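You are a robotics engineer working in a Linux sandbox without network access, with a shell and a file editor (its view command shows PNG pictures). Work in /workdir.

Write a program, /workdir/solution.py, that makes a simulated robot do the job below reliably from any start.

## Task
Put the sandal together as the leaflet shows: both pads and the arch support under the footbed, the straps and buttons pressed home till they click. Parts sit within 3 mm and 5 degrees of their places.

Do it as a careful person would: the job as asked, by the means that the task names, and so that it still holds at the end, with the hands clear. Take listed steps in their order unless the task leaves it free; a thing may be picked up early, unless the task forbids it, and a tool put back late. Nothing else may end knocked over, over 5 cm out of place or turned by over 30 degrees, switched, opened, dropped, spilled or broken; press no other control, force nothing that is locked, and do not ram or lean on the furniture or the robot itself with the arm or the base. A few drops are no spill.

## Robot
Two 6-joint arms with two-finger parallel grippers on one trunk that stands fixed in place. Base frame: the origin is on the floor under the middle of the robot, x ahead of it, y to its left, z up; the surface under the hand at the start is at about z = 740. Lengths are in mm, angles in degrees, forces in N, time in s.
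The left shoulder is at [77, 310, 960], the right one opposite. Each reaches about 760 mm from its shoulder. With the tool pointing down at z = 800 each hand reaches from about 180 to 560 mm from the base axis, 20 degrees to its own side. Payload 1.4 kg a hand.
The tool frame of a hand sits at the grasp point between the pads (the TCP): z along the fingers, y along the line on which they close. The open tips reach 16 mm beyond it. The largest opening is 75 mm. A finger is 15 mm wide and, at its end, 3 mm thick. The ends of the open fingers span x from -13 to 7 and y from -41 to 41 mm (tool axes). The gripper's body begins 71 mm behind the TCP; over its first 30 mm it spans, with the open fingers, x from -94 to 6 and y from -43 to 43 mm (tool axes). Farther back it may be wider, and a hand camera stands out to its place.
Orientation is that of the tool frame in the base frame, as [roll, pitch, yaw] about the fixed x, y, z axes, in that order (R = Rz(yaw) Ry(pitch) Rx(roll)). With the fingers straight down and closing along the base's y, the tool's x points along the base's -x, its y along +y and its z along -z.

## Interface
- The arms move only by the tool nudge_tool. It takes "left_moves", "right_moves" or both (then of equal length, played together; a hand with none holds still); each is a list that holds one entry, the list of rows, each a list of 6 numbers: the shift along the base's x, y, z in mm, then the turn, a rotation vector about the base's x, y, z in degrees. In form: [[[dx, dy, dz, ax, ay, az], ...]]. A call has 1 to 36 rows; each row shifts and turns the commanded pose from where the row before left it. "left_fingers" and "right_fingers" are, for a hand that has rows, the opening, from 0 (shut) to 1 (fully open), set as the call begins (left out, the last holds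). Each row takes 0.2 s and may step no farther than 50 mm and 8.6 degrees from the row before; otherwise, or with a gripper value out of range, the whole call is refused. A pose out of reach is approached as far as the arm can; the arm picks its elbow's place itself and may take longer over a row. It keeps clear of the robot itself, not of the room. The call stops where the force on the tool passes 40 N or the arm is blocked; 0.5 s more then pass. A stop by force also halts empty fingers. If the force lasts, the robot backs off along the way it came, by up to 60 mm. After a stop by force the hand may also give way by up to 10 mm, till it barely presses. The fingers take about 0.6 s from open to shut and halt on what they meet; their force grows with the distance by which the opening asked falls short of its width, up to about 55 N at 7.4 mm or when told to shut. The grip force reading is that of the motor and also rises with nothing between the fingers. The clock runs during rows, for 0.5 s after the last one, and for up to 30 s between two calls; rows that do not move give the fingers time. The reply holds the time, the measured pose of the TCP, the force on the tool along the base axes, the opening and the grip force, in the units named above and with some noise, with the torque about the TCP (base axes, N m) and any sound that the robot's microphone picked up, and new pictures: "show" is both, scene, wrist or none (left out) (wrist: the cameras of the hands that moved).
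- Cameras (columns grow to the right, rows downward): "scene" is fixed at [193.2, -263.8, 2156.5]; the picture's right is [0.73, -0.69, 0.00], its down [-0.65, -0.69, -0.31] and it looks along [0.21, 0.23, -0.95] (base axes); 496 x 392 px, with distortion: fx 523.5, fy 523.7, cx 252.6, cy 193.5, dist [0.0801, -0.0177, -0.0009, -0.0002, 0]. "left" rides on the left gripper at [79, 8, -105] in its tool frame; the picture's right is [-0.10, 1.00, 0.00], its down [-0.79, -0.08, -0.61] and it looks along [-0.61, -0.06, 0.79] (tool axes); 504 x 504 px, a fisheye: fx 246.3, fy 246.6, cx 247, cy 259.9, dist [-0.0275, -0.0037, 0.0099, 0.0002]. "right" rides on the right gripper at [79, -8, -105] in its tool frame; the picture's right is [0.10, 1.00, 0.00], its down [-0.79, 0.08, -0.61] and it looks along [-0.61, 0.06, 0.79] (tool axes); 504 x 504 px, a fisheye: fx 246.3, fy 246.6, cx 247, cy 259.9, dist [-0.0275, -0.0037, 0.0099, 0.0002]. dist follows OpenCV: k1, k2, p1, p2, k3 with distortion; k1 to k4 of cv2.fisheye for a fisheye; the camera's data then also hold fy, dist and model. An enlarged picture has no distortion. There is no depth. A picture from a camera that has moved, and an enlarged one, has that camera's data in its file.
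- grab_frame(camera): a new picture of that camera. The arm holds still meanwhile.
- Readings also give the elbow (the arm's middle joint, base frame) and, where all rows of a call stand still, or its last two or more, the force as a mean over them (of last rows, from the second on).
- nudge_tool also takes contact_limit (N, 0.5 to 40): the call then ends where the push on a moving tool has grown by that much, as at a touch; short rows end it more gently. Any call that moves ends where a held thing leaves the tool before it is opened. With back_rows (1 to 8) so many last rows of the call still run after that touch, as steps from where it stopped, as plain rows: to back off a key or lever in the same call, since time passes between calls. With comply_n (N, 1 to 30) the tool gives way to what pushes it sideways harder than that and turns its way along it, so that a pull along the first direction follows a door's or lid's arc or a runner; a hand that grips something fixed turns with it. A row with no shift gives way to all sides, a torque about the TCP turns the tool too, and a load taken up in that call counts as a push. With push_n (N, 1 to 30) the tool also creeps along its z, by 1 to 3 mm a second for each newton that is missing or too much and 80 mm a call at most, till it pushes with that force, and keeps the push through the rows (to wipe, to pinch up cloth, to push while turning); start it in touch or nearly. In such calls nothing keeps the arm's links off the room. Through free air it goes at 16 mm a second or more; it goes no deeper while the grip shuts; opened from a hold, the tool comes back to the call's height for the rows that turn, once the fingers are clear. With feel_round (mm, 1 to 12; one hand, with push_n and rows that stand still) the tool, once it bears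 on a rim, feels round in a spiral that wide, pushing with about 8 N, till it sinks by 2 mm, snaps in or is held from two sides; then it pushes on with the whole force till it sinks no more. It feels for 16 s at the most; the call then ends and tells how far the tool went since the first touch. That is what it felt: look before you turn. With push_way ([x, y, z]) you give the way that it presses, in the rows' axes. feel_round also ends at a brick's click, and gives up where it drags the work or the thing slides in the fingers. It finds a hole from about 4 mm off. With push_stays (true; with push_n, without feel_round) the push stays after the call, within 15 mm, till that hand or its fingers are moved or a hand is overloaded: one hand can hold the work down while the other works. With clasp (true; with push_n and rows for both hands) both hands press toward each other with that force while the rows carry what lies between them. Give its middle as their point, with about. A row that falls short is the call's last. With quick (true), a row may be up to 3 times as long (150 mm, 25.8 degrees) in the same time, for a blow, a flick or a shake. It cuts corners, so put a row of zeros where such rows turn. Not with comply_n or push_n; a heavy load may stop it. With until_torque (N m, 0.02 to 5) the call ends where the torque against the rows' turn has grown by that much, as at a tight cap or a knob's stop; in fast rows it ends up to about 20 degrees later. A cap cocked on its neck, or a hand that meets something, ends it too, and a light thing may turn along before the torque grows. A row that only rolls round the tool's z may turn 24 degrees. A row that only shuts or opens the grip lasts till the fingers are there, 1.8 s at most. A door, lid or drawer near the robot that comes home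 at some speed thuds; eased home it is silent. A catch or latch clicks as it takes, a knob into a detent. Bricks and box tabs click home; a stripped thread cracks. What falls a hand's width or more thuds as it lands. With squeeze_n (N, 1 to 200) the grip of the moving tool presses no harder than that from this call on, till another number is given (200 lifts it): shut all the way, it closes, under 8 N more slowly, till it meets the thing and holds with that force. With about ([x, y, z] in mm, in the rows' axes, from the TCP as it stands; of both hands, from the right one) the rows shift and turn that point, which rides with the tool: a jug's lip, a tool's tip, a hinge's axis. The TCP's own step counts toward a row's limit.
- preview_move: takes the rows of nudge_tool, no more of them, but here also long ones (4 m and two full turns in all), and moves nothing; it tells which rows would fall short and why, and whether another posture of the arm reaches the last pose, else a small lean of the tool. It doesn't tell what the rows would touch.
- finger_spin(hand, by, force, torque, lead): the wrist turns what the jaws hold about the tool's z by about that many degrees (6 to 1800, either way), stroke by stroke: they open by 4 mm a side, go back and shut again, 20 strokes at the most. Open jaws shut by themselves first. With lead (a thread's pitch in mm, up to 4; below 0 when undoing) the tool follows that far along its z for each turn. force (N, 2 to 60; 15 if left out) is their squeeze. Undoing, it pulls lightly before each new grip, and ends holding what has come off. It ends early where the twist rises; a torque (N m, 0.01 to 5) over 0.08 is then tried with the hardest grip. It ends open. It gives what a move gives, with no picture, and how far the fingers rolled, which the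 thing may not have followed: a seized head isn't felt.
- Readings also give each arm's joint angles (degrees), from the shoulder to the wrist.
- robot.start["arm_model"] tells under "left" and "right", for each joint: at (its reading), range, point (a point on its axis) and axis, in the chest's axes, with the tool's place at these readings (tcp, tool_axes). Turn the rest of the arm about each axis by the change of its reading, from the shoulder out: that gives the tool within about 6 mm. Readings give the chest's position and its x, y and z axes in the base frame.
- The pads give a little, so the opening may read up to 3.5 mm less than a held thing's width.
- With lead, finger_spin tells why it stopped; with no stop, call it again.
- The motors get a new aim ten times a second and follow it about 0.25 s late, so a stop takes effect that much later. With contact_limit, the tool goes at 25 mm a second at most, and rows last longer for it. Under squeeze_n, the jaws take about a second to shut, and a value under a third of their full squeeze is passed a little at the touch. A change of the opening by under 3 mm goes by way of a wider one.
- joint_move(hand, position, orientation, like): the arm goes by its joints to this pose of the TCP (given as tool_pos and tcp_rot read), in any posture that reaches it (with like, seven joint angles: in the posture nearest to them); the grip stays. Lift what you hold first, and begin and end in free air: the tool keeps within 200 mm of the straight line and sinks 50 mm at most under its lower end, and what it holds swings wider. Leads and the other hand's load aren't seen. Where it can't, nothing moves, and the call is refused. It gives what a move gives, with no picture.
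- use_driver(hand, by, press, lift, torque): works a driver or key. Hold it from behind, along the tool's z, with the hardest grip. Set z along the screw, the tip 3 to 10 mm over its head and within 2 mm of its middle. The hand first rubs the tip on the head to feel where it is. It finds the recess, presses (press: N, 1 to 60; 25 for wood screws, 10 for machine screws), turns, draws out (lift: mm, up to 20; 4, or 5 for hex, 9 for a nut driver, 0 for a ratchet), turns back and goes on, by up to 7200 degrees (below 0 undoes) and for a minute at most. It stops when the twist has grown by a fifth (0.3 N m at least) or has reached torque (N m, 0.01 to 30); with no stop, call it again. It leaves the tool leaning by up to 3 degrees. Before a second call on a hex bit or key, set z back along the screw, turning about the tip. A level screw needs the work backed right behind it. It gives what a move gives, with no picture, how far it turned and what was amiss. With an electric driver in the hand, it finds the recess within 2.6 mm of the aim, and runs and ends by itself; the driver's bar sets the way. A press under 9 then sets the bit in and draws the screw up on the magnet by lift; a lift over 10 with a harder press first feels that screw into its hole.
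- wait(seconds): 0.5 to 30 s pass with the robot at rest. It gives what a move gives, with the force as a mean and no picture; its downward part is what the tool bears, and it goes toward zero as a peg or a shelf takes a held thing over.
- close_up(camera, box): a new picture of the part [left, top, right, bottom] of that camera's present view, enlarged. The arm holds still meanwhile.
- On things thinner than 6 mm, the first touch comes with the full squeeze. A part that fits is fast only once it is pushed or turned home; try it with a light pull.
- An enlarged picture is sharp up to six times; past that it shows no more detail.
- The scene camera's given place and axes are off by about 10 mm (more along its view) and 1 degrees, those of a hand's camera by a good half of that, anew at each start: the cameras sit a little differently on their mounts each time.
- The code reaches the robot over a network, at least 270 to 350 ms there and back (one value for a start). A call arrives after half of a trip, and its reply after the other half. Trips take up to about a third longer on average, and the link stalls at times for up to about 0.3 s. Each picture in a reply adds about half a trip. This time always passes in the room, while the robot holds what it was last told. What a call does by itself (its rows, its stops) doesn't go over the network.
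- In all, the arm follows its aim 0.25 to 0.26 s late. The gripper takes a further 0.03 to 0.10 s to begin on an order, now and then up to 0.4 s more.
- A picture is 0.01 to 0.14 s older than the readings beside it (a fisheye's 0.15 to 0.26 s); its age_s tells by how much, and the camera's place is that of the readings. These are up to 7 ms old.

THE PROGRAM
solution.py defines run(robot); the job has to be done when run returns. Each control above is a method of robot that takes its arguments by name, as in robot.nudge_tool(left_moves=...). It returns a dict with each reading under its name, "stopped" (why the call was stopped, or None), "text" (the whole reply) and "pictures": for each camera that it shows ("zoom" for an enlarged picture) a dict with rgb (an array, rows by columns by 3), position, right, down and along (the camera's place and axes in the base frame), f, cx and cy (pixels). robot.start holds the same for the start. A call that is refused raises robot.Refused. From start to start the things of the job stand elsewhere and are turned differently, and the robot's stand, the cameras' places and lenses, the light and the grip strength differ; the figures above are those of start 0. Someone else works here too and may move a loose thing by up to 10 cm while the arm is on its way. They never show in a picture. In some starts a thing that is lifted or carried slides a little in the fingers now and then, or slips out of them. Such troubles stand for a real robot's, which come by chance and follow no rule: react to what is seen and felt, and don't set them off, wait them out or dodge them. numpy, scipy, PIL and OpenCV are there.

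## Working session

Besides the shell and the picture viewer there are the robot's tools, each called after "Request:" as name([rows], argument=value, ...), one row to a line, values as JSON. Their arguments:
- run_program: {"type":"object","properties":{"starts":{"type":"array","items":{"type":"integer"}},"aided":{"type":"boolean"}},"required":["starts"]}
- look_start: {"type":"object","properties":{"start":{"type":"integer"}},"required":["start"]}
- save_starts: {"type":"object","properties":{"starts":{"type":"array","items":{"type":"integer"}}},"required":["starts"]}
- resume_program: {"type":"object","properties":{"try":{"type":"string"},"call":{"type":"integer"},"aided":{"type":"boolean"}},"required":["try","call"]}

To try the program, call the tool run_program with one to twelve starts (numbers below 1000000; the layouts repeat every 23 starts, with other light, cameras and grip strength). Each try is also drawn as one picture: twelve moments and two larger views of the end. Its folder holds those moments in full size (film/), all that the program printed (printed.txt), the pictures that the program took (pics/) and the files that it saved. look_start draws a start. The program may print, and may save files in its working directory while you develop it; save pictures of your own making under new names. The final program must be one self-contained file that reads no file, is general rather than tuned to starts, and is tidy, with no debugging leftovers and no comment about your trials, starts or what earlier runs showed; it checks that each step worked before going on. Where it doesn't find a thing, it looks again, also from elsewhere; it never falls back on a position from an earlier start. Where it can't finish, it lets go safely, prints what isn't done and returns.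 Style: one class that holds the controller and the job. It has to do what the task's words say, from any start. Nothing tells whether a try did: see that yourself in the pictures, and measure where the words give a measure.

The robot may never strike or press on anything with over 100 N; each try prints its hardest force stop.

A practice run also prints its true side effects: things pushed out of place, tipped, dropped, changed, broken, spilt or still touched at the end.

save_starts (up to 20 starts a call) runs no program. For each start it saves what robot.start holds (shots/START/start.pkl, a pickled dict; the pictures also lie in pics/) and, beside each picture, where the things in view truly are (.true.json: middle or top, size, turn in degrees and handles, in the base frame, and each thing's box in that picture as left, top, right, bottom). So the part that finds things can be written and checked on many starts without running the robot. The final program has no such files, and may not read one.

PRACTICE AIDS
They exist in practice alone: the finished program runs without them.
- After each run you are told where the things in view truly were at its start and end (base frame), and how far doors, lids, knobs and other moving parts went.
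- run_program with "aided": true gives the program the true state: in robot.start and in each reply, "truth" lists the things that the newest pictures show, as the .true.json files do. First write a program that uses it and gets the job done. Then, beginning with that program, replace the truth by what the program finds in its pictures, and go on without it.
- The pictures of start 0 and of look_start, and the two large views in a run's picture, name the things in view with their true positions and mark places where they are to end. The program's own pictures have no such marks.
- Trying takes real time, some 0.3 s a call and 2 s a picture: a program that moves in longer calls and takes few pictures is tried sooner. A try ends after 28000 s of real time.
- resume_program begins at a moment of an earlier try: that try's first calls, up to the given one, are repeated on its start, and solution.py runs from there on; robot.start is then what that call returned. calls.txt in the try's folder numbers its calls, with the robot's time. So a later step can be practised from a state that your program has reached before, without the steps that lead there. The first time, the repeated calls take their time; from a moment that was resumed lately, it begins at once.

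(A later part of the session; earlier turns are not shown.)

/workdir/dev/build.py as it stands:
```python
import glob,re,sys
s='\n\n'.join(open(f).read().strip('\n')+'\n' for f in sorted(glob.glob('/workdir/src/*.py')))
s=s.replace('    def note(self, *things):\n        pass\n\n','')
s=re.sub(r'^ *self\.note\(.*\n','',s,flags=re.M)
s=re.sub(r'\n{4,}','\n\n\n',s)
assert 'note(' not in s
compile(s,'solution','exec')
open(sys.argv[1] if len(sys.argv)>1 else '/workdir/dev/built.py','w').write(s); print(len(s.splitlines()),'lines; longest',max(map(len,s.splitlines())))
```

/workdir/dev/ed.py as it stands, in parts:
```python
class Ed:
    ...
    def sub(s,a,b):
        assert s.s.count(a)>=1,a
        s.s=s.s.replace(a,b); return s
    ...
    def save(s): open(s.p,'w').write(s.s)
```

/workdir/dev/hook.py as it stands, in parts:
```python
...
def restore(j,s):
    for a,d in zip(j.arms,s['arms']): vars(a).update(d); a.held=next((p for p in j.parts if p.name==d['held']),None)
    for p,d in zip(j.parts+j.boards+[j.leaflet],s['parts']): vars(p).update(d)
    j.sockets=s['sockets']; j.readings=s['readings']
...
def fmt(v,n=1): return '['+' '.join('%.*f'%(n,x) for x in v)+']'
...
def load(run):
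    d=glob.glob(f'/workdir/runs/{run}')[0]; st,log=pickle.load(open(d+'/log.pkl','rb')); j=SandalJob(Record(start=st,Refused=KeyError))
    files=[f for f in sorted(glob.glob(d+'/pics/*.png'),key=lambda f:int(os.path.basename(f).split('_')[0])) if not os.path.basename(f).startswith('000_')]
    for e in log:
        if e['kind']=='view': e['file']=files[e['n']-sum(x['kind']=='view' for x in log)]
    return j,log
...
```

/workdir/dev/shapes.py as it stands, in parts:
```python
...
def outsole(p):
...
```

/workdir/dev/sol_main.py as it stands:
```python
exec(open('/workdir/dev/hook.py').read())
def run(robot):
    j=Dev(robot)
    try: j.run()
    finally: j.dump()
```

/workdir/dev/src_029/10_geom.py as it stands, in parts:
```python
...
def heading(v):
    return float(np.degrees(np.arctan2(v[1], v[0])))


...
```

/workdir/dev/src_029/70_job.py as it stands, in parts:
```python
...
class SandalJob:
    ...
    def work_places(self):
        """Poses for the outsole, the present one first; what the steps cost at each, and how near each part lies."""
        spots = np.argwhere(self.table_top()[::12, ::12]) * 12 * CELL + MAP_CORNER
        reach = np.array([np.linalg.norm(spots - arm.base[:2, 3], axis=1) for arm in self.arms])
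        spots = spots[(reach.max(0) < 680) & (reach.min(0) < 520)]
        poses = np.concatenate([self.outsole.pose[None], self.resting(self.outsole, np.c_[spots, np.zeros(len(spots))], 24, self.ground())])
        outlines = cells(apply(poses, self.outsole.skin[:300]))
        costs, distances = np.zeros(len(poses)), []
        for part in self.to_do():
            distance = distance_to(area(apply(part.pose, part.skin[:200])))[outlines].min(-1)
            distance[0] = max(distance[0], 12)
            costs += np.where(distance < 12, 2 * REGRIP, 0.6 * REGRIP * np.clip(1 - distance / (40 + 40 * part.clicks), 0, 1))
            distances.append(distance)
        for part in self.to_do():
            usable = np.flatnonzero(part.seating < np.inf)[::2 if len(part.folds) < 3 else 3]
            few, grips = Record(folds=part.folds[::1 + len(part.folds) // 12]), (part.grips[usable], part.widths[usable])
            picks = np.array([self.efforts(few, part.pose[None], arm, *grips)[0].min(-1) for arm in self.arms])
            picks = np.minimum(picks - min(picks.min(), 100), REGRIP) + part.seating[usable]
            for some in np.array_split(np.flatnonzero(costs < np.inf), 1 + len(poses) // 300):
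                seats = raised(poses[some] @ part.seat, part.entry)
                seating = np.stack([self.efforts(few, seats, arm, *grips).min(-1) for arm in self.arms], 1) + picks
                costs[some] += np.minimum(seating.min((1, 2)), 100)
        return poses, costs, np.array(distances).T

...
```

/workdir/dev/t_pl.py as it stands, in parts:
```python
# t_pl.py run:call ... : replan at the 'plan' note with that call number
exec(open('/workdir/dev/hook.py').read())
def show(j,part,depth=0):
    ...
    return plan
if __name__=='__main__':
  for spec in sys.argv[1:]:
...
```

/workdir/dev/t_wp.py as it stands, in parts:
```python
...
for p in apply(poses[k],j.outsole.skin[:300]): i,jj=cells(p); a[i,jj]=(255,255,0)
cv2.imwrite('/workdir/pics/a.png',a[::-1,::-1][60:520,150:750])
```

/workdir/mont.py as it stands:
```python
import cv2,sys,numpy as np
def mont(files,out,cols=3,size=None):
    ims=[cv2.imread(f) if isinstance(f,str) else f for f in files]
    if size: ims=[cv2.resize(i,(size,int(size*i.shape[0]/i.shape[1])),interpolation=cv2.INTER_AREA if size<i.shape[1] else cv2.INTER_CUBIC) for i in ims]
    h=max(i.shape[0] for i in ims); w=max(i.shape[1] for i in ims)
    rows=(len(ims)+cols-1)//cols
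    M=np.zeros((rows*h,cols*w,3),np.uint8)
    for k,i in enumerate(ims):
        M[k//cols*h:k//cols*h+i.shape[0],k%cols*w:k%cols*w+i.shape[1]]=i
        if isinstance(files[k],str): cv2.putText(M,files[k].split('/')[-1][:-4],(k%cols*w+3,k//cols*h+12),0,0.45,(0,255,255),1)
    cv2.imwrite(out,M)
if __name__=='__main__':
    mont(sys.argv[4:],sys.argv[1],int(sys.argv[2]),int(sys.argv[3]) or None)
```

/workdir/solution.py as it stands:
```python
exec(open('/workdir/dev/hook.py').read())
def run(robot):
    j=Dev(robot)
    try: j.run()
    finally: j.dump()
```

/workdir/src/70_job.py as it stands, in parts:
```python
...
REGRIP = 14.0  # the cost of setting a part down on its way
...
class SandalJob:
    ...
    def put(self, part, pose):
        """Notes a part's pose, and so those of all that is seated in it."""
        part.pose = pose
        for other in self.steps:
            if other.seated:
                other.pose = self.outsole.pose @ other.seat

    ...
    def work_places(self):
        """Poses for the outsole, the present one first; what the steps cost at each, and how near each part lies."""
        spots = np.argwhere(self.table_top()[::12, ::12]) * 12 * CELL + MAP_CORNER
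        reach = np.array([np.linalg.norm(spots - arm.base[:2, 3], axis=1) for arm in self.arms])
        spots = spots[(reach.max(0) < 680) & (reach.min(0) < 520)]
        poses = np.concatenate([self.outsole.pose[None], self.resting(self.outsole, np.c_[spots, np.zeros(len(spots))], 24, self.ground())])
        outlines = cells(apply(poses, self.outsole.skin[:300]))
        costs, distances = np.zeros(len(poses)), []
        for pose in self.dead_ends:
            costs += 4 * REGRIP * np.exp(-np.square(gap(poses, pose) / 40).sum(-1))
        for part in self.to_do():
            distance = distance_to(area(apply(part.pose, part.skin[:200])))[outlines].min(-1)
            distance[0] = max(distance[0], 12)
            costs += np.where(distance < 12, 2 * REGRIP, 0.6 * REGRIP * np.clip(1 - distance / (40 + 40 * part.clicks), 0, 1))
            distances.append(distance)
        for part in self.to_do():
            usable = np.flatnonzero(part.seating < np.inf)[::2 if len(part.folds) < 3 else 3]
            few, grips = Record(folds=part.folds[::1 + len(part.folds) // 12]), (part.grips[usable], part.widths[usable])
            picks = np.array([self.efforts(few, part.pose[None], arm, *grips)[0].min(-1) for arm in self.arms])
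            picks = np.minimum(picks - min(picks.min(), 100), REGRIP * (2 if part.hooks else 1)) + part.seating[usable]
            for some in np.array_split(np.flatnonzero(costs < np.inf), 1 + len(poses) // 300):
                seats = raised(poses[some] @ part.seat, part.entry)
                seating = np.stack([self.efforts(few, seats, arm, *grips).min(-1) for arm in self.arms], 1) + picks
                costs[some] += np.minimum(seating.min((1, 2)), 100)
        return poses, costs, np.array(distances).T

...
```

```bash
cd /workdir; cat > /tmp/e.py <<'E'
exec(open('/workdir/dev/ed.py').read())
e=Ed('src/70_job.py')
e.sub('picks - min(picks.min(), 100), REGRIP * (2 if part.hooks else 1))','picks - min(picks.min(), 100), REGRIP)')
e.save()
E
python /tmp/e.py; cat > /tmp/a.py <<'E'
exec(open('/workdir/dev/hook.py').read())
exec(open('/workdir/dev/t_pl.py').read().split("if __name__")[0].split('\n',2)[2])
j,log=load('029_start253')
e=[x for x in log if x['kind']=='plan' and x['call']==317][0]; restore(j,e['state'])
j.dead_ends=[j.outsole.pose]
poses,costs,dist=j.work_places(); print('stay',costs[0])
for k in np.argsort(costs)[:5]:
    print(fmt(poses[k][:3,3],0),'%.0f'%heading(poses[k][:3,0]),'%.1f'%costs[k],fmt(dist[k],0))
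    j.put(j.outsole,poses[k]); show(j,j.footbed,1)
E
python /tmp/a.py | cut -c1-150
```

```text
stay 107.53570112809133
[426 -12 740] -90 26.8 [116 293 178 146 100 32]
   footbed at [555 304 759] tilt 0 cost 3.5 ease 0.2 left way 0.0 w 54.2 pad [-24 -7 14] lean 15 q [5 63 41 79 15 100] 0.8s
      -> [426 -12 768] tilt 0 arrived lean 15 q [-37 50 64 58 13 55]
[426 12 740] -90 28.4 [102 310 202 170 124 56]
   footbed at [555 304 759] tilt 0 cost 3.5 ease 0.2 left way 0.0 w 54.2 pad [-24 -7 14] lean 15 q [5 63 41 79 15 100] 0.3s
      -> [426 12 768] tilt 0 arrived lean 15 q [-35 47 70 56 13 58]
[450 -36 740] -75 28.4 [136 246 169 124 78 26]
   footbed at [555 304 759] tilt 0 cost 3.5 ease 0.2 left way 0.0 w 54.2 pad [-24 -7 14] lean 15 q [5 63 41 79 15 100] 0.3s
      -> [450 -36 768] tilt 0 arrived lean 15 q [-39 56 53 60 10 39]
[450 -36 740] -90 30.5 [119 260 159 118 71 14]
   footbed at [555 304 759] tilt 0 cost 3.7 ease 0.2 left way 0.0 w 54.2 pad [-24 -7 14] lean 15 q [5 63 41 79 15 100] 0.3s
      -> [450 -36 768] tilt 0 arrived lean 15 q [-38 58 49 65 13 55]
[450 -12 740] -90 31.6 [100 276 183 142 95 36]
   footbed at [555 304 759] tilt 0 cost 3.5 ease 0.2 left way 0.0 w 54.2 pad [-24 -7 14] lean 15 q [5 63 41 79 15 100] 0.3s
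      -> [450 -12 768] tilt 0 arrived lean 15 q [-36 54 56 63 13 57]
```

```bash
cd /workdir; python dev/build.py /workdir/solution.py; python -c "
import ast,sys
t=ast.parse(open('solution.py').read()); print([n.name for n in t.body if isinstance(n,ast.ClassDef)])"
```

```text
1946 lines; longest 152
['SandalJob']
```

Request:
run_program(starts=[300,301,302,303,304,305,306,307])

```text
start 300: the program ran to its end; ended at 1018 s after 420 calls; force stops 0; side effects: none; picture: runs/030_start300/film.png
truly, at the start (base frame, mm): sandal outsole middle [542.0, -188.0, 749.0], turned -102.0 degrees; heel pad middle [270.0, -112.0, 747.0], turned -152.0 degrees; ball pad middle [319.0, 10.0, 756.0], turned -40.0 degrees; arch support middle [404.0, -99.0, 747.0], turned 15.0 degrees; footbed middle [368.0, 226.0, 758.0], turned -5.0 degrees; instep strap middle [442.0, -660.0, 757.0], turned 118.0 degrees; middle strap middle [367.0, -549.0, 785.0], turned -2.0 degrees; toe strap middle [293.0, -242.0, 766.0], turned 137.0 degrees; strap button middle [262.0, -544.0, 755.0], turned 29.0 degrees; strap button middle [221.0, -572.0, 746.0], turned -179.0 degrees; footbed board middle [444.0, 126.0, 744.0], turned -84.0 degrees; strap board middle [395.0, -517.0, 750.0], turned -88.0 degrees
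truly, at the end (base frame, mm): sandal outsole middle [478.0, -226.0, 749.0], turned -105.0 degrees; heel pad middle [500.0, -140.0, 753.0], turned 15.0 degrees; ball pad middle [463.0, -282.0, 753.0], turned 35.0 degrees; arch support middle [474.0, -209.0, 753.0], turned 75.0 degrees; footbed middle [478.0, -226.0, 761.0], turned -105.0 degrees; instep strap middle [471.0, -220.0, 792.0], turned -105.0 degrees; middle strap middle [467.0, -264.0, 785.0], turned 75.0 degrees; toe strap middle [458.0, -308.0, 776.0], turned 75.0 degrees; strap button middle [467.0, -264.0, 822.0], turned 13.0 degrees; strap button middle [471.0, -220.0, 836.0], turned 76.0 degrees; strap board middle [395.0, -517.0, 750.0], turned -88.0 degrees; footbed board middle [444.0, 126.0, 744.0], turned -84.0 degrees
The sandal is put together.

start 301: the program ran to its end; ended at 1217 s after 513 calls; force stops 0; side effects: none; picture: runs/030_start301/film.png
truly, at the start (base frame, mm): sandal outsole middle [596.0, -181.0, 749.0], turned 89.0 degrees; heel pad middle [328.0, 105.0, 747.0], turned -107.0 degrees; ball pad middle [418.0, -162.0, 747.0], turned 119.0 degrees; arch support middle [486.0, 276.0, 753.0], turned 92.0 degrees; footbed middle [530.0, 96.0, 758.0], turned 162.0 degrees; instep strap middle [344.0, -347.0, 783.0], turned -101.0 degrees; middle strap middle [331.0, -243.0, 776.0], turned -8.0 degrees; toe strap middle [683.0, -422.0, 766.0], turned 136.0 degrees; strap button middle [400.0, -241.0, 746.0], turned 159.0 degrees; strap button middle [521.0, -355.0, 746.0], turned 3.0 degrees; footbed board middle [529.0, 118.0, 744.0], turned -87.0 degrees; strap board middle [497.0, -535.0, 750.0], turned -93.0 degrees
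truly, at the end (base frame, mm): sandal outsole middle [501.0, -148.0, 749.0], turned 137.0 degrees; footbed middle [501.0, -148.0, 761.0], turned 137.0 degrees; instep strap middle [510.0, -145.0, 792.0], turned -43.0 degrees; middle strap middle [473.0, -120.0, 785.0], turned -44.0 degrees; toe strap middle [439.0, -92.0, 776.0], turned 137.0 degrees; strap button middle [473.0, -120.0, 822.0], turned -22.0 degrees; strap button middle [510.0, -145.0, 836.0], turned 61.0 degrees; strap board middle [496.0, -534.0, 750.0], turned -93.0 degrees; footbed board middle [529.0, 118.0, 744.0], turned -87.0 degrees
Setback: no hand can take the footbed to its place.
The sandal is put together.

start 302: the program ran to its end; ended at 966 s after 411 calls; force stops 0; side effects: none; picture: runs/030_start302/film.png
truly, at the start (base frame, mm): sandal outsole middle [468.0, -36.0, 749.0], turned -175.0 degrees; heel pad middle [273.0, 120.0, 747.0], turned -140.0 degrees; ball pad middle [611.0, 107.0, 747.0], turned -146.0 degrees; arch support middle [375.0, 74.0, 756.0], turned -24.0 degrees; footbed middle [368.0, 449.0, 749.0], turned -50.0 degrees; instep strap middle [423.0, -382.0, 792.0], turned 76.0 degrees; middle strap middle [446.0, -203.0, 776.0], turned -95.0 degrees; toe strap middle [577.0, -379.0, 771.0], turned -123.0 degrees; strap button middle [315.0, -305.0, 755.0], turned 99.0 degrees; strap button middle [438.0, -455.0, 755.0], turned 124.0 degrees; footbed board middle [438.0, 208.0, 744.0], turned -90.0 degrees; strap board middle [436.0, -410.0, 750.0], turned -88.0 degrees
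truly, at the end (base frame, mm): sandal outsole middle [380.0, -36.0, 749.0], turned -166.0 degrees; footbed middle [380.0, -37.0, 761.0], turned -166.0 degrees; instep strap middle [382.0, -28.0, 792.0], turned -165.0 degrees; middle strap middle [341.0, -45.0, 785.0], turned 14.0 degrees; toe strap middle [299.0, -59.0, 776.0], turned 14.0 degrees; strap button middle [382.0, -28.0, 836.0], turned 57.0 degrees; strap button middle [341.0, -45.0, 822.0], turned 6.0 degrees; footbed board middle [438.0, 208.0, 744.0], turned -90.0 degrees; strap board middle [436.0, -410.0, 750.0], turned -88.0 degrees
The sandal is put together.

start 303: the program ran to its end; ended at 1471 s after 608 calls; force stops 0; side effects: none; picture: runs/030_start303/film.png
truly, at the start (base frame, mm): sandal outsole middle [464.0, -162.0, 749.0], turned -12.0 degrees; heel pad middle [429.0, 2.0, 747.0], turned 74.0 degrees; ball pad middle [390.0, 355.0, 754.0], turned 42.0 degrees; arch support middle [318.0, 111.0, 756.0], turned 96.0 degrees; footbed middle [499.0, 234.0, 758.0], turned -86.0 degrees; instep strap middle [258.0, -226.0, 783.0], turned -147.0 degrees; middle strap middle [311.0, -381.0, 760.0], turned -30.0 degrees; toe strap middle [523.0, -491.0, 771.0], turned -17.0 degrees; strap button middle [291.0, -544.0, 755.0], turned 178.0 degrees; strap button middle [424.0, -487.0, 755.0], turned -58.0 degrees; strap board middle [388.0, -412.0, 750.0], turned -90.0 degrees; footbed board middle [388.0, 208.0, 744.0], turned -90.0 degrees
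truly, at the end (base frame, mm): sandal outsole middle [326.0, -57.0, 749.0], turned 121.0 degrees; footbed middle [327.0, -57.0, 761.0], turned 121.0 degrees; instep strap middle [258.0, -226.0, 783.0], turned -147.0 degrees; middle strap middle [309.0, -485.0, 760.0], turned 83.0 degrees; toe strap middle [281.0, 13.0, 776.0], turned -59.0 degrees; strap button middle [291.0, -544.0, 755.0], turned 178.0 degrees; strap button middle [424.0, -487.0, 755.0], turned -58.0 degrees; footbed board middle [388.0, 208.0, 744.0], turned -90.0 degrees; strap board middle [388.0, -412.0, 750.0], turned -90.0 degrees
Setback: the middle strap does not lie in the hand as it should.
Setback: the middle strap is not where it was seen.
Setback: the middle strap is not where it was seen.
Setback: the middle strap is not where it was seen.
Setback: the middle strap is not where it was seen.
Setback: the middle strap is not where it was seen.
Setback: the middle strap is not where it was seen.
Setback: the middle strap is not where it was seen.
Not done: middle strap, instep strap, button of the middle strap, button of the instep strap

start 304: the program ran to its end; ended at 952 s after 406 calls; force stops 0; side effects: none; picture: runs/030_start304/film.png
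truly, at the start (base frame, mm): sandal outsole middle [398.0, -45.0, 749.0], turned -32.0 degrees; heel pad middle [646.0, -94.0, 747.0], turned 1.0 degrees; ball pad middle [253.0, 158.0, 747.0], turned 99.0 degrees; arch support middle [365.0, 240.0, 756.0], turned -12.0 degrees; footbed middle [547.0, 228.0, 758.0], turned -136.0 degrees; instep strap middle [615.0, -265.0, 783.0], turned 21.0 degrees; middle strap middle [368.0, -490.0, 785.0], turned 114.0 degrees; toe strap middle [393.0, -271.0, 771.0], turned -32.0 degrees; strap button middle [393.0, -564.0, 746.0], turned 2.0 degrees; strap button middle [374.0, -405.0, 755.0], turned 175.0 degrees; strap board middle [438.0, -412.0, 750.0], turned -90.0 degrees; footbed board middle [453.0, 258.0, 744.0], turned -92.0 degrees
truly, at the end (base frame, mm): sandal outsole middle [357.0, -58.0, 749.0], turned 45.0 degrees; footbed middle [358.0, -58.0, 761.0], turned 45.0 degrees; instep strap middle [360.0, -67.0, 792.0], turned 45.0 degrees; middle strap middle [386.0, -31.0, 785.0], turned 45.0 degrees; toe strap middle [415.0, 2.0, 776.0], turned 45.0 degrees; strap button middle [360.0, -67.0, 836.0], turned 46.0 degrees; strap button middle [386.0, -31.0, 822.0], turned -139.0 degrees; footbed board middle [453.0, 258.0, 744.0], turned -92.0 degrees; strap board middle [438.0, -412.0, 750.0], turned -90.0 degrees
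The sandal is put together.

start 305: the program ran to its end; ended at 920 s after 397 calls; force stops 0; side effects: none; picture: runs/030_start305/film.png
truly, at the start (base frame, mm): sandal outsole middle [451.0, 15.0, 749.0], turned 2.0 degrees; heel pad middle [464.0, 212.0, 754.0], turned -36.0 degrees; ball pad middle [374.0, 242.0, 756.0], turned -12.0 degrees; arch support middle [544.0, 235.0, 747.0], turned -101.0 degrees; footbed middle [503.0, 426.0, 758.0], turned -179.0 degrees; instep strap middle [600.0, -452.0, 751.0], turned 90.0 degrees; middle strap middle [518.0, -143.0, 780.0], turned -74.0 degrees; toe strap middle [387.0, -408.0, 771.0], turned 99.0 degrees; strap button middle [260.0, -248.0, 755.0], turned 180.0 degrees; strap button middle [327.0, -103.0, 746.0], turned -134.0 degrees; strap board middle [388.0, -262.0, 750.0], turned -90.0 degrees; footbed board middle [388.0, 358.0, 744.0], turned -90.0 degrees
truly, at the end (base frame, mm): sandal outsole middle [356.0, 38.0, 749.0], turned 150.0 degrees; footbed middle [356.0, 39.0, 761.0], turned 150.0 degrees; instep strap middle [364.0, 43.0, 792.0], turned 150.0 degrees; middle strap middle [322.0, 59.0, 785.0], turned -30.0 degrees; toe strap middle [283.0, 78.0, 776.0], turned 150.0 degrees; strap button middle [364.0, 43.0, 836.0], turned 110.0 degrees; strap button middle [322.0, 59.0, 822.0], turned 94.0 degrees; strap board middle [388.0, -262.0, 750.0], turned -90.0 degrees; footbed board middle [388.0, 358.0, 744.0], turned -90.0 degrees
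The sandal is put together.

start 306: the program ran to its end; ended at 1425 s after 578 calls; force stops 0; side effects: none; picture: runs/030_start306/film.png
truly, at the start (base frame, mm): sandal outsole middle [561.0, -154.0, 749.0], turned 94.0 degrees; heel pad middle [332.0, 355.0, 747.0], turned -49.0 degrees; ball pad middle [438.0, 377.0, 747.0], turned -169.0 degrees; arch support middle [371.0, 250.0, 756.0], turned 93.0 degrees; footbed middle [474.0, 144.0, 758.0], turned -82.0 degrees; instep strap middle [357.0, -394.0, 792.0], turned 128.0 degrees; middle strap middle [402.0, -223.0, 751.0], turned -78.0 degrees; toe strap middle [388.0, -593.0, 771.0], turned -38.0 degrees; strap button middle [566.0, -503.0, 755.0], turned 155.0 degrees; strap button middle [575.0, -599.0, 755.0], turned 49.0 degrees; footbed board middle [438.0, 158.0, 744.0], turned -90.0 degrees; strap board middle [438.0, -466.0, 750.0], turned -89.0 degrees
truly, at the end (base frame, mm): sandal outsole middle [343.0, -538.0, 762.0], turned -179.0 degrees; footbed middle [343.0, -538.0, 773.0], turned -180.0 degrees; instep strap middle [344.0, -531.0, 805.0], turned 1.0 degrees; middle strap middle [301.0, -538.0, 794.0], turned 1.0 degrees; toe strap middle [258.0, -541.0, 781.0], turned 1.0 degrees; strap button middle [298.0, -538.0, 831.0], turned -29.0 degrees; strap button middle [341.0, -531.0, 848.0], turned -101.0 degrees; footbed board middle [438.0, 158.0, 744.0], turned -90.0 degrees; strap board middle [438.0, -466.0, 750.0], turned -89.0 degrees
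Setback: the right arm cannot go there.
Setback: the instep strap does not go into its place.
The sandal is put together.

start 307: the program ran to its end; ended at 1060 s after 455 calls; force stops 0; side effects: none; picture: runs/030_start307/film.png
truly, at the start (base frame, mm): sandal outsole middle [440.0, -38.0, 749.0], turned -90.0 degrees; heel pad middle [290.0, -91.0, 747.0], turned -92.0 degrees; ball pad middle [308.0, 345.0, 756.0], turned -51.0 degrees; arch support middle [292.0, 49.0, 747.0], turned -135.0 degrees; footbed middle [531.0, 295.0, 758.0], turned 148.0 degrees; instep strap middle [569.0, -241.0, 783.0], turned -180.0 degrees; middle strap middle [299.0, -237.0, 785.0], turned 85.0 degrees; toe strap middle [398.0, -349.0, 775.0], turned -132.0 degrees; strap button middle [227.0, -369.0, 746.0], turned 50.0 degrees; strap button middle [516.0, -357.0, 755.0], turned -112.0 degrees; footbed board middle [399.0, 281.0, 744.0], turned -98.0 degrees; strap board middle [388.0, -362.0, 750.0], turned -90.0 degrees; sandal leaflet middle [699.0, -160.0, 873.0], turned -90.0 degrees
truly, at the end (base frame, mm): sandal outsole middle [381.0, -23.0, 749.0], turned -134.0 degrees; footbed middle [381.0, -23.0, 761.0], turned -134.0 degrees; instep strap middle [379.0, -15.0, 792.0], turned -135.0 degrees; middle strap middle [353.0, -51.0, 785.0], turned -134.0 degrees; toe strap middle [324.0, -85.0, 776.0], turned 46.0 degrees; strap button middle [353.0, -51.0, 822.0], turned 8.0 degrees; strap button middle [379.0, -15.0, 836.0], turned 154.0 degrees; footbed board middle [399.0, 281.0, 744.0], turned -98.0 degrees; strap board middle [388.0, -362.0, 750.0], turned -90.0 degrees
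Setback: the outsole is not where it was seen.
The sandal is put together.
```

View /workdir/runs/030_start303/film.png

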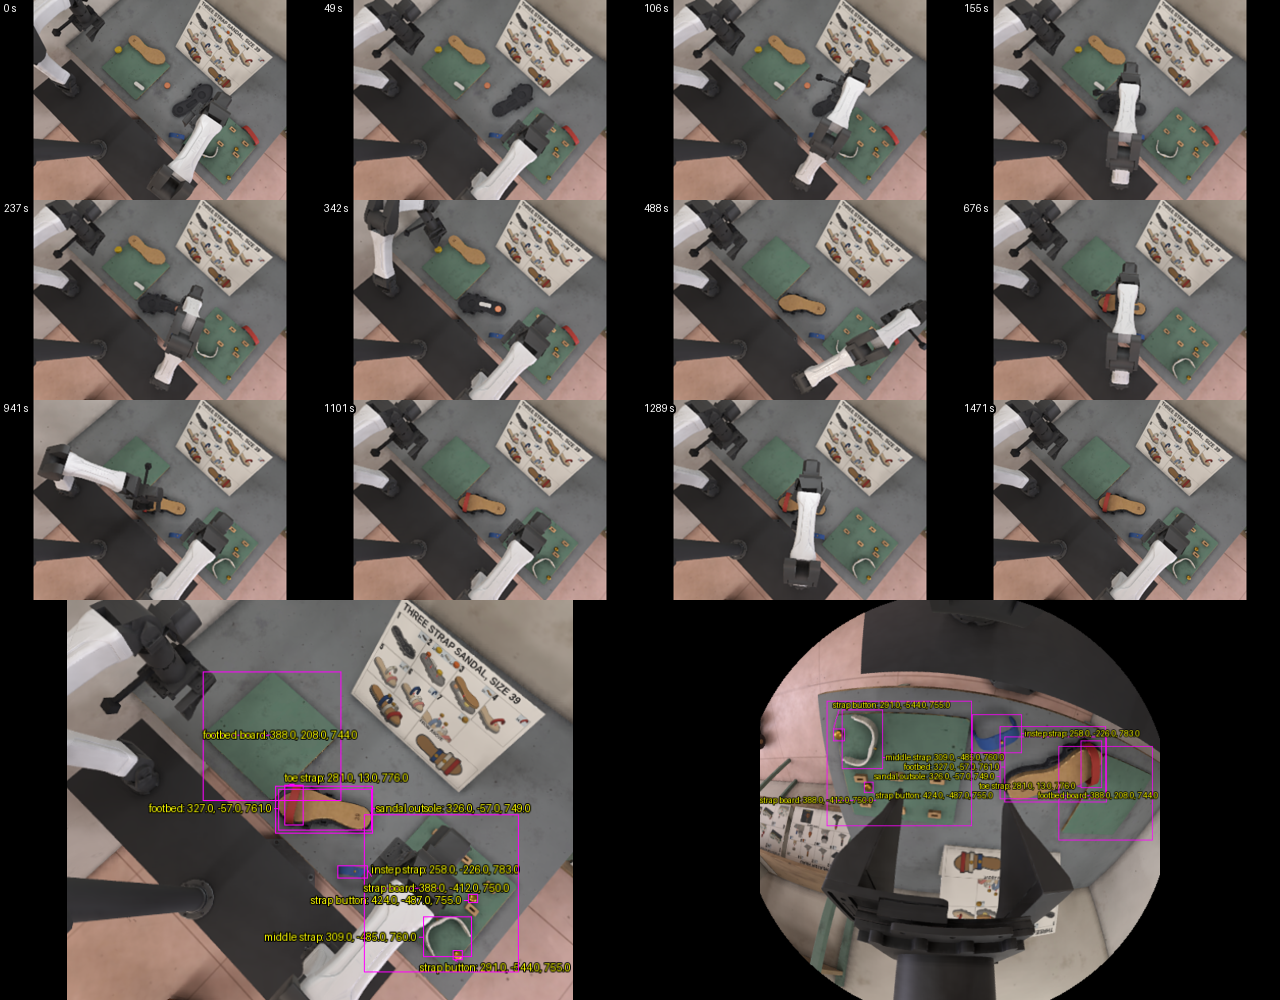

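View /workdir/runs/030_start306/film.png

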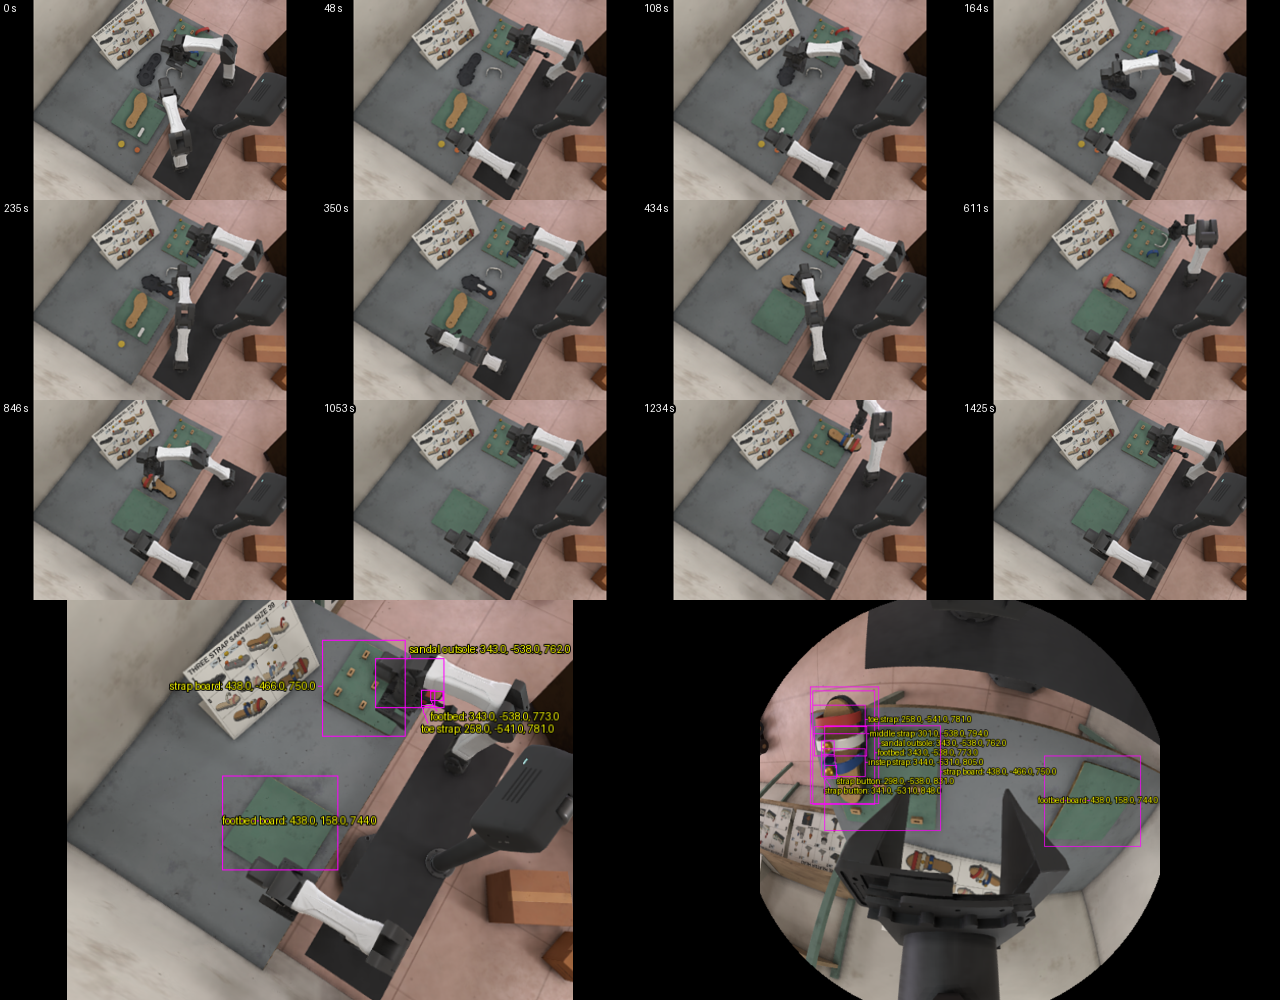

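```bash
cd /workdir; head -c 1500 runs/030_start303/calls.txt; ls runs/030_start303/pics | wc -l; ls runs/030_start303/pics | head -8; cat runs/030_start303/pics/000_left.json | head -c 600
```

```text
1 11.6 s nudge_tool
2 14.2 s nudge_tool
3 14.6 s grab_frame
4 18.7 s nudge_tool
5 19.0 s grab_frame
6 25.3 s nudge_tool
7 25.6 s grab_frame
8 29.0 s nudge_tool
9 29.3 s grab_frame
10 33.1 s nudge_tool
11 33.4 s grab_frame
12 37.2 s nudge_tool
13 37.5 s grab_frame
14 41.6 s nudge_tool
15 41.9 s grab_frame
16 44.8 s nudge_tool
17 45.1 s grab_frame
18 45.6 s close_up
19 48.6 s nudge_tool
20 48.9 s close_up
21 52.8 s nudge_tool
22 54.8 s nudge_tool
23 55.1 s grab_frame
24 59.3 s nudge_tool
25 59.6 s grab_frame
26 65.8 s nudge_tool
27 66.2 s grab_frame
28 69.5 s nudge_tool
29 69.8 s grab_frame
30 73.6 s nudge_tool
31 73.9 s grab_frame
32 77.8 s nudge_tool
33 78.2 s grab_frame
34 82.5 s nudge_tool
35 82.8 s grab_frame
36 85.7 s nudge_tool
37 86.0 s grab_frame
38 86.5 s close_up
39 89.4 s nudge_tool
40 89.7 s close_up
41 105.6 s nudge_tool
42 105.9 s close_up
43 113.0 s nudge_tool
44 113.3 s close_up
45 119.9 s nudge_tool
46 121.3 s nudge_tool
47 121.6 s close_up
48 123.3 s nudge_tool
49 124.7 s nudge_tool
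50 126.7 s nudge_tool
51 128.3 s nudge_tool
52 130.0 s nudge_tool
53 130.3 s grab_frame
54 136.2 s nudge_tool
55 137.9 s nudge_tool
56 138.2 s grab_frame
57 139.9 s nudge_tool
58 142.7 s nudge_tool
59 145.3 s nudge_tool
60 146.4 s nudge_tool
61 148.6 s nudge_tool
62 155.1 s nudge_tool
63 155.4 s close_up
64 162.4 s nudge_tool
65 162.8 s close_up
66 170.4 s nudge_tool
67 170.7 s close_up
68 177.9 s nudge_tool
69 178.3 s close_up
70 190.5 s nudge_tool
71 191.9 s nudge_tool
72 192.2 504
000_left.json
000_left.png
000_right.json
000_right.png
000_scene.json
000_scene.png
004_left.json
004_left.png
{"position": [215.8, 409.9, 1065.5], "right": [0.0877, 0.9961, 0.0033], "down": [0.7941, -0.072, 0.6035], "along": [0.6014, -0.0503, -0.7974], "f": 246.3, "cx": 247.0, "cy": 259.9, "fy": 246.6, "dist": [-0.0275, -0.0037, 0.0099, 0.0002], "model": "fisheye", "age_s": 0.21}
```

```bash
cd /workdir; cp solution.py dev/built_030.py; cp dev/sol_main.py solution.py; cat dev/lib.py
```

```text
import os; os.environ["OMP_NUM_THREADS"]=os.environ["OPENBLAS_NUM_THREADS"]="1"
import sys,pickle,glob,time,json,os
for _f in sorted(glob.glob('/workdir/src/*.py')): exec(compile(open(_f).read(),_f,'exec'))
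np.set_printoptions(precision=2,suppress=True,linewidth=200)
sys.path.insert(0,'/workdir')
from mont import mont
```

Request:
run_program(starts=[303,306,308,309,310,311,312,313], aided=true)

```text
start 303: the program ran to its end; ended at 1195 s after 513 calls; force stops 0; side effects: none; picture: runs/031_start303/film.png
truly, at the start (base frame, mm): sandal outsole middle [464.0, -162.0, 749.0], turned -12.0 degrees; heel pad middle [429.0, 2.0, 747.0], turned 74.0 degrees; ball pad middle [390.0, 355.0, 754.0], turned 42.0 degrees; arch support middle [318.0, 111.0, 756.0], turned 96.0 degrees; footbed middle [499.0, 234.0, 758.0], turned -86.0 degrees; instep strap middle [258.0, -226.0, 783.0], turned -147.0 degrees; middle strap middle [311.0, -381.0, 760.0], turned -30.0 degrees; toe strap middle [523.0, -491.0, 771.0], turned -17.0 degrees; strap button middle [291.0, -544.0, 755.0], turned 178.0 degrees; strap button middle [424.0, -487.0, 755.0], turned -58.0 degrees; strap board middle [388.0, -412.0, 750.0], turned -90.0 degrees; footbed board middle [388.0, 208.0, 744.0], turned -90.0 degrees
truly, at the end (base frame, mm): sandal outsole middle [353.0, -36.0, 749.0], turned -165.0 degrees; footbed middle [353.0, -37.0, 761.0], turned -166.0 degrees; instep strap middle [355.0, -28.0, 792.0], turned 15.0 degrees; middle strap middle [314.0, -46.0, 785.0], turned -165.0 degrees; toe strap middle [272.0, -60.0, 776.0], turned 15.0 degrees; strap button middle [355.0, -28.0, 836.0], turned 8.0 degrees; strap button middle [314.0, -46.0, 822.0], turned -133.0 degrees; footbed board middle [388.0, 208.0, 744.0], turned -90.0 degrees; strap board middle [388.0, -412.0, 750.0], turned -90.0 degrees
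Setback: the outsole is not where it was seen.
The sandal is put together.

start 306: the program ran to its end; ended at 1099 s after 450 calls; force stops 0; side effects: none; picture: runs/031_start306/film.png
truly, at the start (base frame, mm): sandal outsole middle [561.0, -154.0, 749.0], turned 94.0 degrees; heel pad middle [332.0, 355.0, 747.0], turned -49.0 degrees; ball pad middle [438.0, 377.0, 747.0], turned -169.0 degrees; arch support middle [371.0, 250.0, 756.0], turned 93.0 degrees; footbed middle [474.0, 144.0, 758.0], turned -82.0 degrees; instep strap middle [357.0, -394.0, 792.0], turned 128.0 degrees; middle strap middle [402.0, -223.0, 751.0], turned -78.0 degrees; toe strap middle [388.0, -593.0, 771.0], turned -38.0 degrees; strap button middle [566.0, -503.0, 755.0], turned 155.0 degrees; strap button middle [575.0, -599.0, 755.0], turned 49.0 degrees; footbed board middle [438.0, 158.0, 744.0], turned -90.0 degrees; strap board middle [438.0, -466.0, 750.0], turned -89.0 degrees
truly, at the end (base frame, mm): sandal outsole middle [434.0, -76.0, 749.0], turned 2.0 degrees; footbed middle [433.0, -76.0, 761.0], turned 1.0 degrees; instep strap middle [430.0, -84.0, 792.0], turned -178.0 degrees; middle strap middle [473.0, -76.0, 785.0], turned 2.0 degrees; toe strap middle [517.0, -72.0, 776.0], turned -178.0 degrees; strap button middle [473.0, -76.0, 822.0], turned -179.0 degrees; strap button middle [430.0, -84.0, 836.0], turned 64.0 degrees; footbed board middle [438.0, 158.0, 744.0], turned -90.0 degrees; strap board middle [438.0, -466.0, 750.0], turned -89.0 degrees
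Setback: the outsole is not where it was seen.
The sandal is put together.

start 308: the program ran to its end; ended at 1161 s after 471 calls; force stops 0; side effects: none; picture: runs/031_start308/film.png
truly, at the start (base frame, mm): sandal outsole middle [482.0, -126.0, 749.0], turned 91.0 degrees; heel pad middle [334.0, 4.0, 747.0], turned -15.0 degrees; ball pad middle [448.0, 449.0, 747.0], turned 84.0 degrees; arch support middle [487.0, 59.0, 754.0], turned -127.0 degrees; footbed middle [635.0, 177.0, 757.0], turned -106.0 degrees; instep strap middle [683.0, -321.0, 783.0], turned -144.0 degrees; middle strap middle [526.0, -545.0, 780.0], turned 140.0 degrees; toe strap middle [652.0, -163.0, 766.0], turned 50.0 degrees; strap button middle [557.0, -461.0, 755.0], turned 57.0 degrees; strap button middle [434.0, -402.0, 755.0], turned 155.0 degrees; strap board middle [507.0, -415.0, 750.0], turned -91.0 degrees; footbed board middle [488.0, 208.0, 744.0], turned -90.0 degrees
truly, at the end (base frame, mm): sandal outsole middle [483.0, -126.0, 749.0], turned 91.0 degrees; footbed middle [482.0, -126.0, 761.0], turned 91.0 degrees; instep strap middle [490.0, -130.0, 792.0], turned -89.0 degrees; middle strap middle [483.0, -86.0, 785.0], turned -89.0 degrees; toe strap middle [479.0, -42.0, 776.0], turned 91.0 degrees; strap button middle [490.0, -130.0, 836.0], turned -79.0 degrees; strap button middle [483.0, -86.0, 822.0], turned -46.0 degrees; footbed board middle [488.0, 208.0, 744.0], turned -90.0 degrees; strap board middle [507.0, -415.0, 750.0], turned -91.0 degrees
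Setback: the button of the middle strap is not where it was seen.
The sandal is put together.

start 309: the program ran to its end; ended at 1200 s after 493 calls; force stops 0; side effects: none; picture: runs/031_start309/film.png
truly, at the start (base frame, mm): sandal outsole middle [386.0, -260.0, 749.0], turned -42.0 degrees; heel pad middle [433.0, -66.0, 756.0], turned -162.0 degrees; ball pad middle [424.0, 55.0, 756.0], turned 10.0 degrees; arch support middle [563.0, -237.0, 747.0], turned -171.0 degrees; footbed middle [627.0, -49.0, 758.0], turned 95.0 degrees; instep strap middle [114.0, -503.0, 792.0], turned -136.0 degrees; middle strap middle [291.0, -80.0, 776.0], turned 126.0 degrees; toe strap middle [326.0, -550.0, 751.0], turned -29.0 degrees; strap button middle [284.0, -361.0, 746.0], turned 39.0 degrees; strap button middle [187.0, -192.0, 746.0], turned -41.0 degrees; sandal leaflet middle [579.0, -489.0, 873.0], turned -134.0 degrees; strap board middle [116.0, -427.0, 750.0], turned -132.0 degrees; footbed board middle [542.0, 13.0, 744.0], turned -138.0 degrees
truly, at the end (base frame, mm): sandal outsole middle [386.0, -260.0, 749.0], turned -42.0 degrees; heel pad middle [319.0, -200.0, 753.0], turned 35.0 degrees; ball pad middle [430.0, -298.0, 753.0], turned -31.0 degrees; arch support middle [368.0, -255.0, 753.0], turned 139.0 degrees; footbed middle [385.0, -260.0, 761.0], turned -42.0 degrees; instep strap middle [378.0, -263.0, 792.0], turned -42.0 degrees; middle strap middle [415.0, -287.0, 785.0], turned 138.0 degrees; toe strap middle [450.0, -314.0, 776.0], turned -42.0 degrees; strap button middle [415.0, -287.0, 822.0], turned -175.0 degrees; strap button middle [378.0, -263.0, 836.0], turned -87.0 degrees; strap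 board middle [116.0, -427.0, 750.0], turned -132.0 degrees; sandal leaflet middle [579.0, -489.0, 873.0], turned -134.0 degrees
The sandal is put together.

start 310: the program ran to its end; ended at 1050 s after 432 calls; force stops 0; side effects: none; picture: runs/031_start310/film.png
truly, at the start (base frame, mm): sandal outsole middle [484.0, -206.0, 749.0], turned 71.0 degrees; heel pad middle [447.0, 54.0, 756.0], turned 55.0 degrees; ball pad middle [376.0, 162.0, 756.0], turned -130.0 degrees; arch support middle [644.0, -98.0, 747.0], turned 143.0 degrees; footbed middle [550.0, 226.0, 758.0], turned -66.0 degrees; instep strap middle [524.0, -653.0, 792.0], turned -93.0 degrees; middle strap middle [355.0, -270.0, 776.0], turned -177.0 degrees; toe strap middle [634.0, -534.0, 771.0], turned -149.0 degrees; strap button middle [601.0, -630.0, 755.0], turned 5.0 degrees; strap button middle [360.0, -527.0, 755.0], turned 14.0 degrees; footbed board middle [506.0, 115.0, 744.0], turned -93.0 degrees; strap board middle [494.0, -515.0, 750.0], turned -94.0 degrees
truly, at the end (base frame, mm): sandal outsole middle [452.0, -134.0, 749.0], turned -30.0 degrees; footbed middle [453.0, -134.0, 761.0], turned -30.0 degrees; instep strap middle [444.0, -138.0, 792.0], turned -31.0 degrees; middle strap middle [486.0, -155.0, 785.0], turned 150.0 degrees; toe strap middle [525.0, -174.0, 776.0], turned -30.0 degrees; strap button middle [444.0, -138.0, 836.0], turned -16.0 degrees; strap button middle [486.0, -155.0, 822.0], turned 117.0 degrees; footbed board middle [506.0, 115.0, 744.0], turned -93.0 degrees; strap board middle [494.0, -515.0, 750.0], turned -94.0 degrees
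The sandal is put together.

start 311: the program ran to its end; ended at 1090 s after 457 calls; force stops 0; side effects: none; picture: runs/031_start311/film.png
truly, at the start (base frame, mm): sandal outsole middle [630.0, -1.0, 749.0], turned 92.0 degrees; heel pad middle [406.0, -9.0, 747.0], turned -123.0 degrees; ball pad middle [400.0, 385.0, 756.0], turned 113.0 degrees; arch support middle [360.0, 462.0, 755.0], turned 109.0 degrees; footbed middle [534.0, 347.0, 758.0], turned 100.0 degrees; instep strap middle [449.0, -465.0, 783.0], turned -94.0 degrees; middle strap middle [457.0, -379.0, 785.0], turned 80.0 degrees; toe strap middle [439.0, -260.0, 775.0], turned -168.0 degrees; strap button middle [531.0, 79.0, 746.0], turned -78.0 degrees; strap button middle [520.0, -324.0, 755.0], turned -16.0 degrees; footbed board middle [517.0, 355.0, 744.0], turned -75.0 degrees; strap board middle [483.0, -314.0, 750.0], turned -91.0 degrees
truly, at the end (base frame, mm): sandal outsole middle [431.0, -7.0, 749.0], turned -59.0 degrees; footbed middle [432.0, -8.0, 761.0], turned -60.0 degrees; instep strap middle [422.0, -7.0, 792.0], turned -60.0 degrees; middle strap middle [450.0, -42.0, 785.0], turned 120.0 degrees; toe strap middle [475.0, -78.0, 776.0], turned 121.0 degrees; strap button middle [422.0, -7.0, 836.0], turned -72.0 degrees; strap button middle [450.0, -42.0, 822.0], turned -132.0 degrees; strap board middle [483.0, -314.0, 750.0], turned -91.0 degrees; footbed board middle [517.0, 355.0, 744.0], turned -75.0 degrees
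The sandal is put together.

start 312: the program ran to its end; ended at 867 s after 368 calls; force stops 0; side effects: none; picture: runs/031_start312/film.png
truly, at the start (base frame, mm): sandal outsole middle [432.0, -29.0, 749.0], turned 19.0 degrees; heel pad middle [376.0, 407.0, 756.0], turned -59.0 degrees; ball pad middle [252.0, 162.0, 756.0], turned 72.0 degrees; arch support middle [284.0, 356.0, 756.0], turned -60.0 degrees; footbed middle [480.0, 207.0, 758.0], turned -151.0 degrees; instep strap middle [562.0, -254.0, 787.0], turned -93.0 degrees; middle strap middle [401.0, -293.0, 785.0], turned -26.0 degrees; toe strap middle [457.0, -478.0, 766.0], turned 101.0 degrees; strap button middle [524.0, -197.0, 755.0], turned -95.0 degrees; strap button middle [362.0, -428.0, 755.0], turned 148.0 degrees; footbed board middle [363.0, 292.0, 744.0], turned -87.0 degrees; strap board middle [398.0, -325.0, 750.0], turned -86.0 degrees; sandal leaflet middle [743.0, -26.0, 873.0], turned -93.0 degrees
truly, at the end (base frame, mm): sandal outsole middle [368.0, -65.0, 749.0], turned 29.0 degrees; footbed middle [368.0, -64.0, 761.0], turned 29.0 degrees; instep strap middle [368.0, -73.0, 792.0], turned 29.0 degrees; middle strap middle [404.0, -46.0, 785.0], turned -151.0 degrees; toe strap middle [441.0, -22.0, 776.0], turned 29.0 degrees; strap button middle [368.0, -73.0, 836.0], turned -71.0 degrees; strap button middle [404.0, -46.0, 822.0], turned -179.0 degrees; footbed board middle [363.0, 292.0, 744.0], turned -87.0 degrees; strap board middle [398.0, -325.0, 750.0], turned -86.0 degrees
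The sandal is put together.

start 313: the program ran to its end; ended at 888 s after 372 calls; force stops 0; side effects: none; picture: runs/031_start313/film.png
truly, at the start (base frame, mm): sandal outsole middle [475.0, -84.0, 749.0], turned 168.0 degrees; heel pad middle [431.0, 46.0, 747.0], turned 176.0 degrees; ball pad middle [376.0, 133.0, 756.0], turned 127.0 degrees; arch support middle [409.0, 333.0, 756.0], turned -120.0 degrees; footbed middle [596.0, 116.0, 758.0], turned -13.0 degrees; instep strap middle [323.0, -497.0, 783.0], turned 174.0 degrees; middle strap middle [659.0, -133.0, 776.0], turned 4.0 degrees; toe strap middle [407.0, -287.0, 771.0], turned 20.0 degrees; strap button middle [399.0, -564.0, 746.0], turned 60.0 degrees; strap button middle [448.0, -416.0, 755.0], turned 117.0 degrees; strap board middle [504.0, -398.0, 750.0], turned -88.0 degrees; footbed board middle [486.0, 212.0, 744.0], turned -91.0 degrees
truly, at the end (base frame, mm): sandal outsole middle [439.0, -113.0, 749.0], turned -46.0 degrees; footbed middle [439.0, -113.0, 761.0], turned -47.0 degrees; instep strap middle [431.0, -115.0, 792.0], turned -46.0 degrees; middle strap middle [466.0, -142.0, 785.0], turned -46.0 degrees; toe strap middle [499.0, -172.0, 776.0], turned 134.0 degrees; strap button middle [431.0, -115.0, 836.0], turned 105.0 degrees; strap button middle [466.0, -142.0, 822.0], turned 76.0 degrees; footbed board middle [486.0, 212.0, 744.0], turned -91.0 degrees; strap board middle [504.0, -398.0, 750.0], turned -88.0 degrees
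The sandal is put together.
```

```bash
cd /workdir; cat > dev/t_p.py <<'E'
# t_p.py run lo hi : montage of the raw pictures
import sys,glob,os,cv2,numpy as np
sys.path.insert(0,'/workdir')
from mont import mont
run,lo,hi=sys.argv[1],int(sys.argv[2]),int(sys.argv[3]); size=int(sys.argv[4]) if len(sys.argv)>4 else 250
ims=[]
for f in sorted(glob.glob(f'/workdir/runs/{run}/pics/*.png'),key=lambda f:int(os.path.basename(f).split('_')[0])):
    n=int(os.path.basename(f).split('_')[0])
    if lo<=n<=hi:
        a=np.clip(cv2.imread(f)*1.4,0,255).astype('uint8'); cv2.putText(a,os.path.basename(f)[:-4],(5,35),0,1.2,(0,255,0),2); ims.append(a)
mont(ims,'/workdir/pics/a.png',min(len(ims),1500//size),size); print(len(ims))
E
awk '$2>540 && $2<800 {printf "%s:%s ", $1, substr($4,1,1)}' runs/030_start303/calls.txt; awk '$2>540 && $2<800 && NR%10==0 {printf "%s=%s ", $1, $2}' runs/030_start303/calls.txt; ls runs/030_start303/pics | grep png | awk -F_ '$1>225 && $1<330' | tr '\n' ' '
```

```text
250:n 251:c 252:n 253:c 254:n 255:n 256:c 257:n 258:n 259:n 260:n 261:n 262:c 263:n 264:c 265:n 266:n 267:n 268:c 269:n 270:n 271:n 272:n 273:n 274:n 275:g 276:n 277:g 278:n 279:g 280:n 281:g 282:n 283:g 284:n 285:g 286:n 287:g 288:n 289:g 290:n 291:n 292:g 293:n 294:g 295:n 296:g 297:n 298:g 299:n 300:g 301:n 302:g 303:n 304:g 305:n 306:g 307:n 308:c 309:n 310:c 311:n 312:c 313:n 314:c 315:n 316:n 317:c 318:n 319:c 320:n 321:n 322:n 323:g 324:n 325:g 326:n 327:g 328:n 329:g 330:n 331:g 332:n 333:g 334:n 335:g 336:n 337:g 338:n 339:n 340:g 341:n 342:g 343:n 344:g 345:n 346:g 347:n 348:g 349:n 350:g 351:n 352:g 353:n 354:g 250=544.0 260=566.1 270=589.6 280=614.9 290=634.0 300=655.4 310=683.6 320=719.0 330=743.3 340=760.4 350=783.6 227_zoom.png 230_left.png 237_left.png 241_left.png 244_left.png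 250_zoom.png 252_zoom.png 255_zoom.png 257_zoom.png 261_zoom.png 267_zoom.png 270_right.png 271_zoom.png 273_right.png 274_zoom.png 284_zoom.png 286_zoom.png 289_zoom.png 291_zoom.png 294_zoom.png 300_zoom.png 303_zoom.png 307_zoom.png 314_left.png 317_left.png 319_left.png 321_left.png 323_left.png 325_left.png 327_left.png 329_left.png 
```

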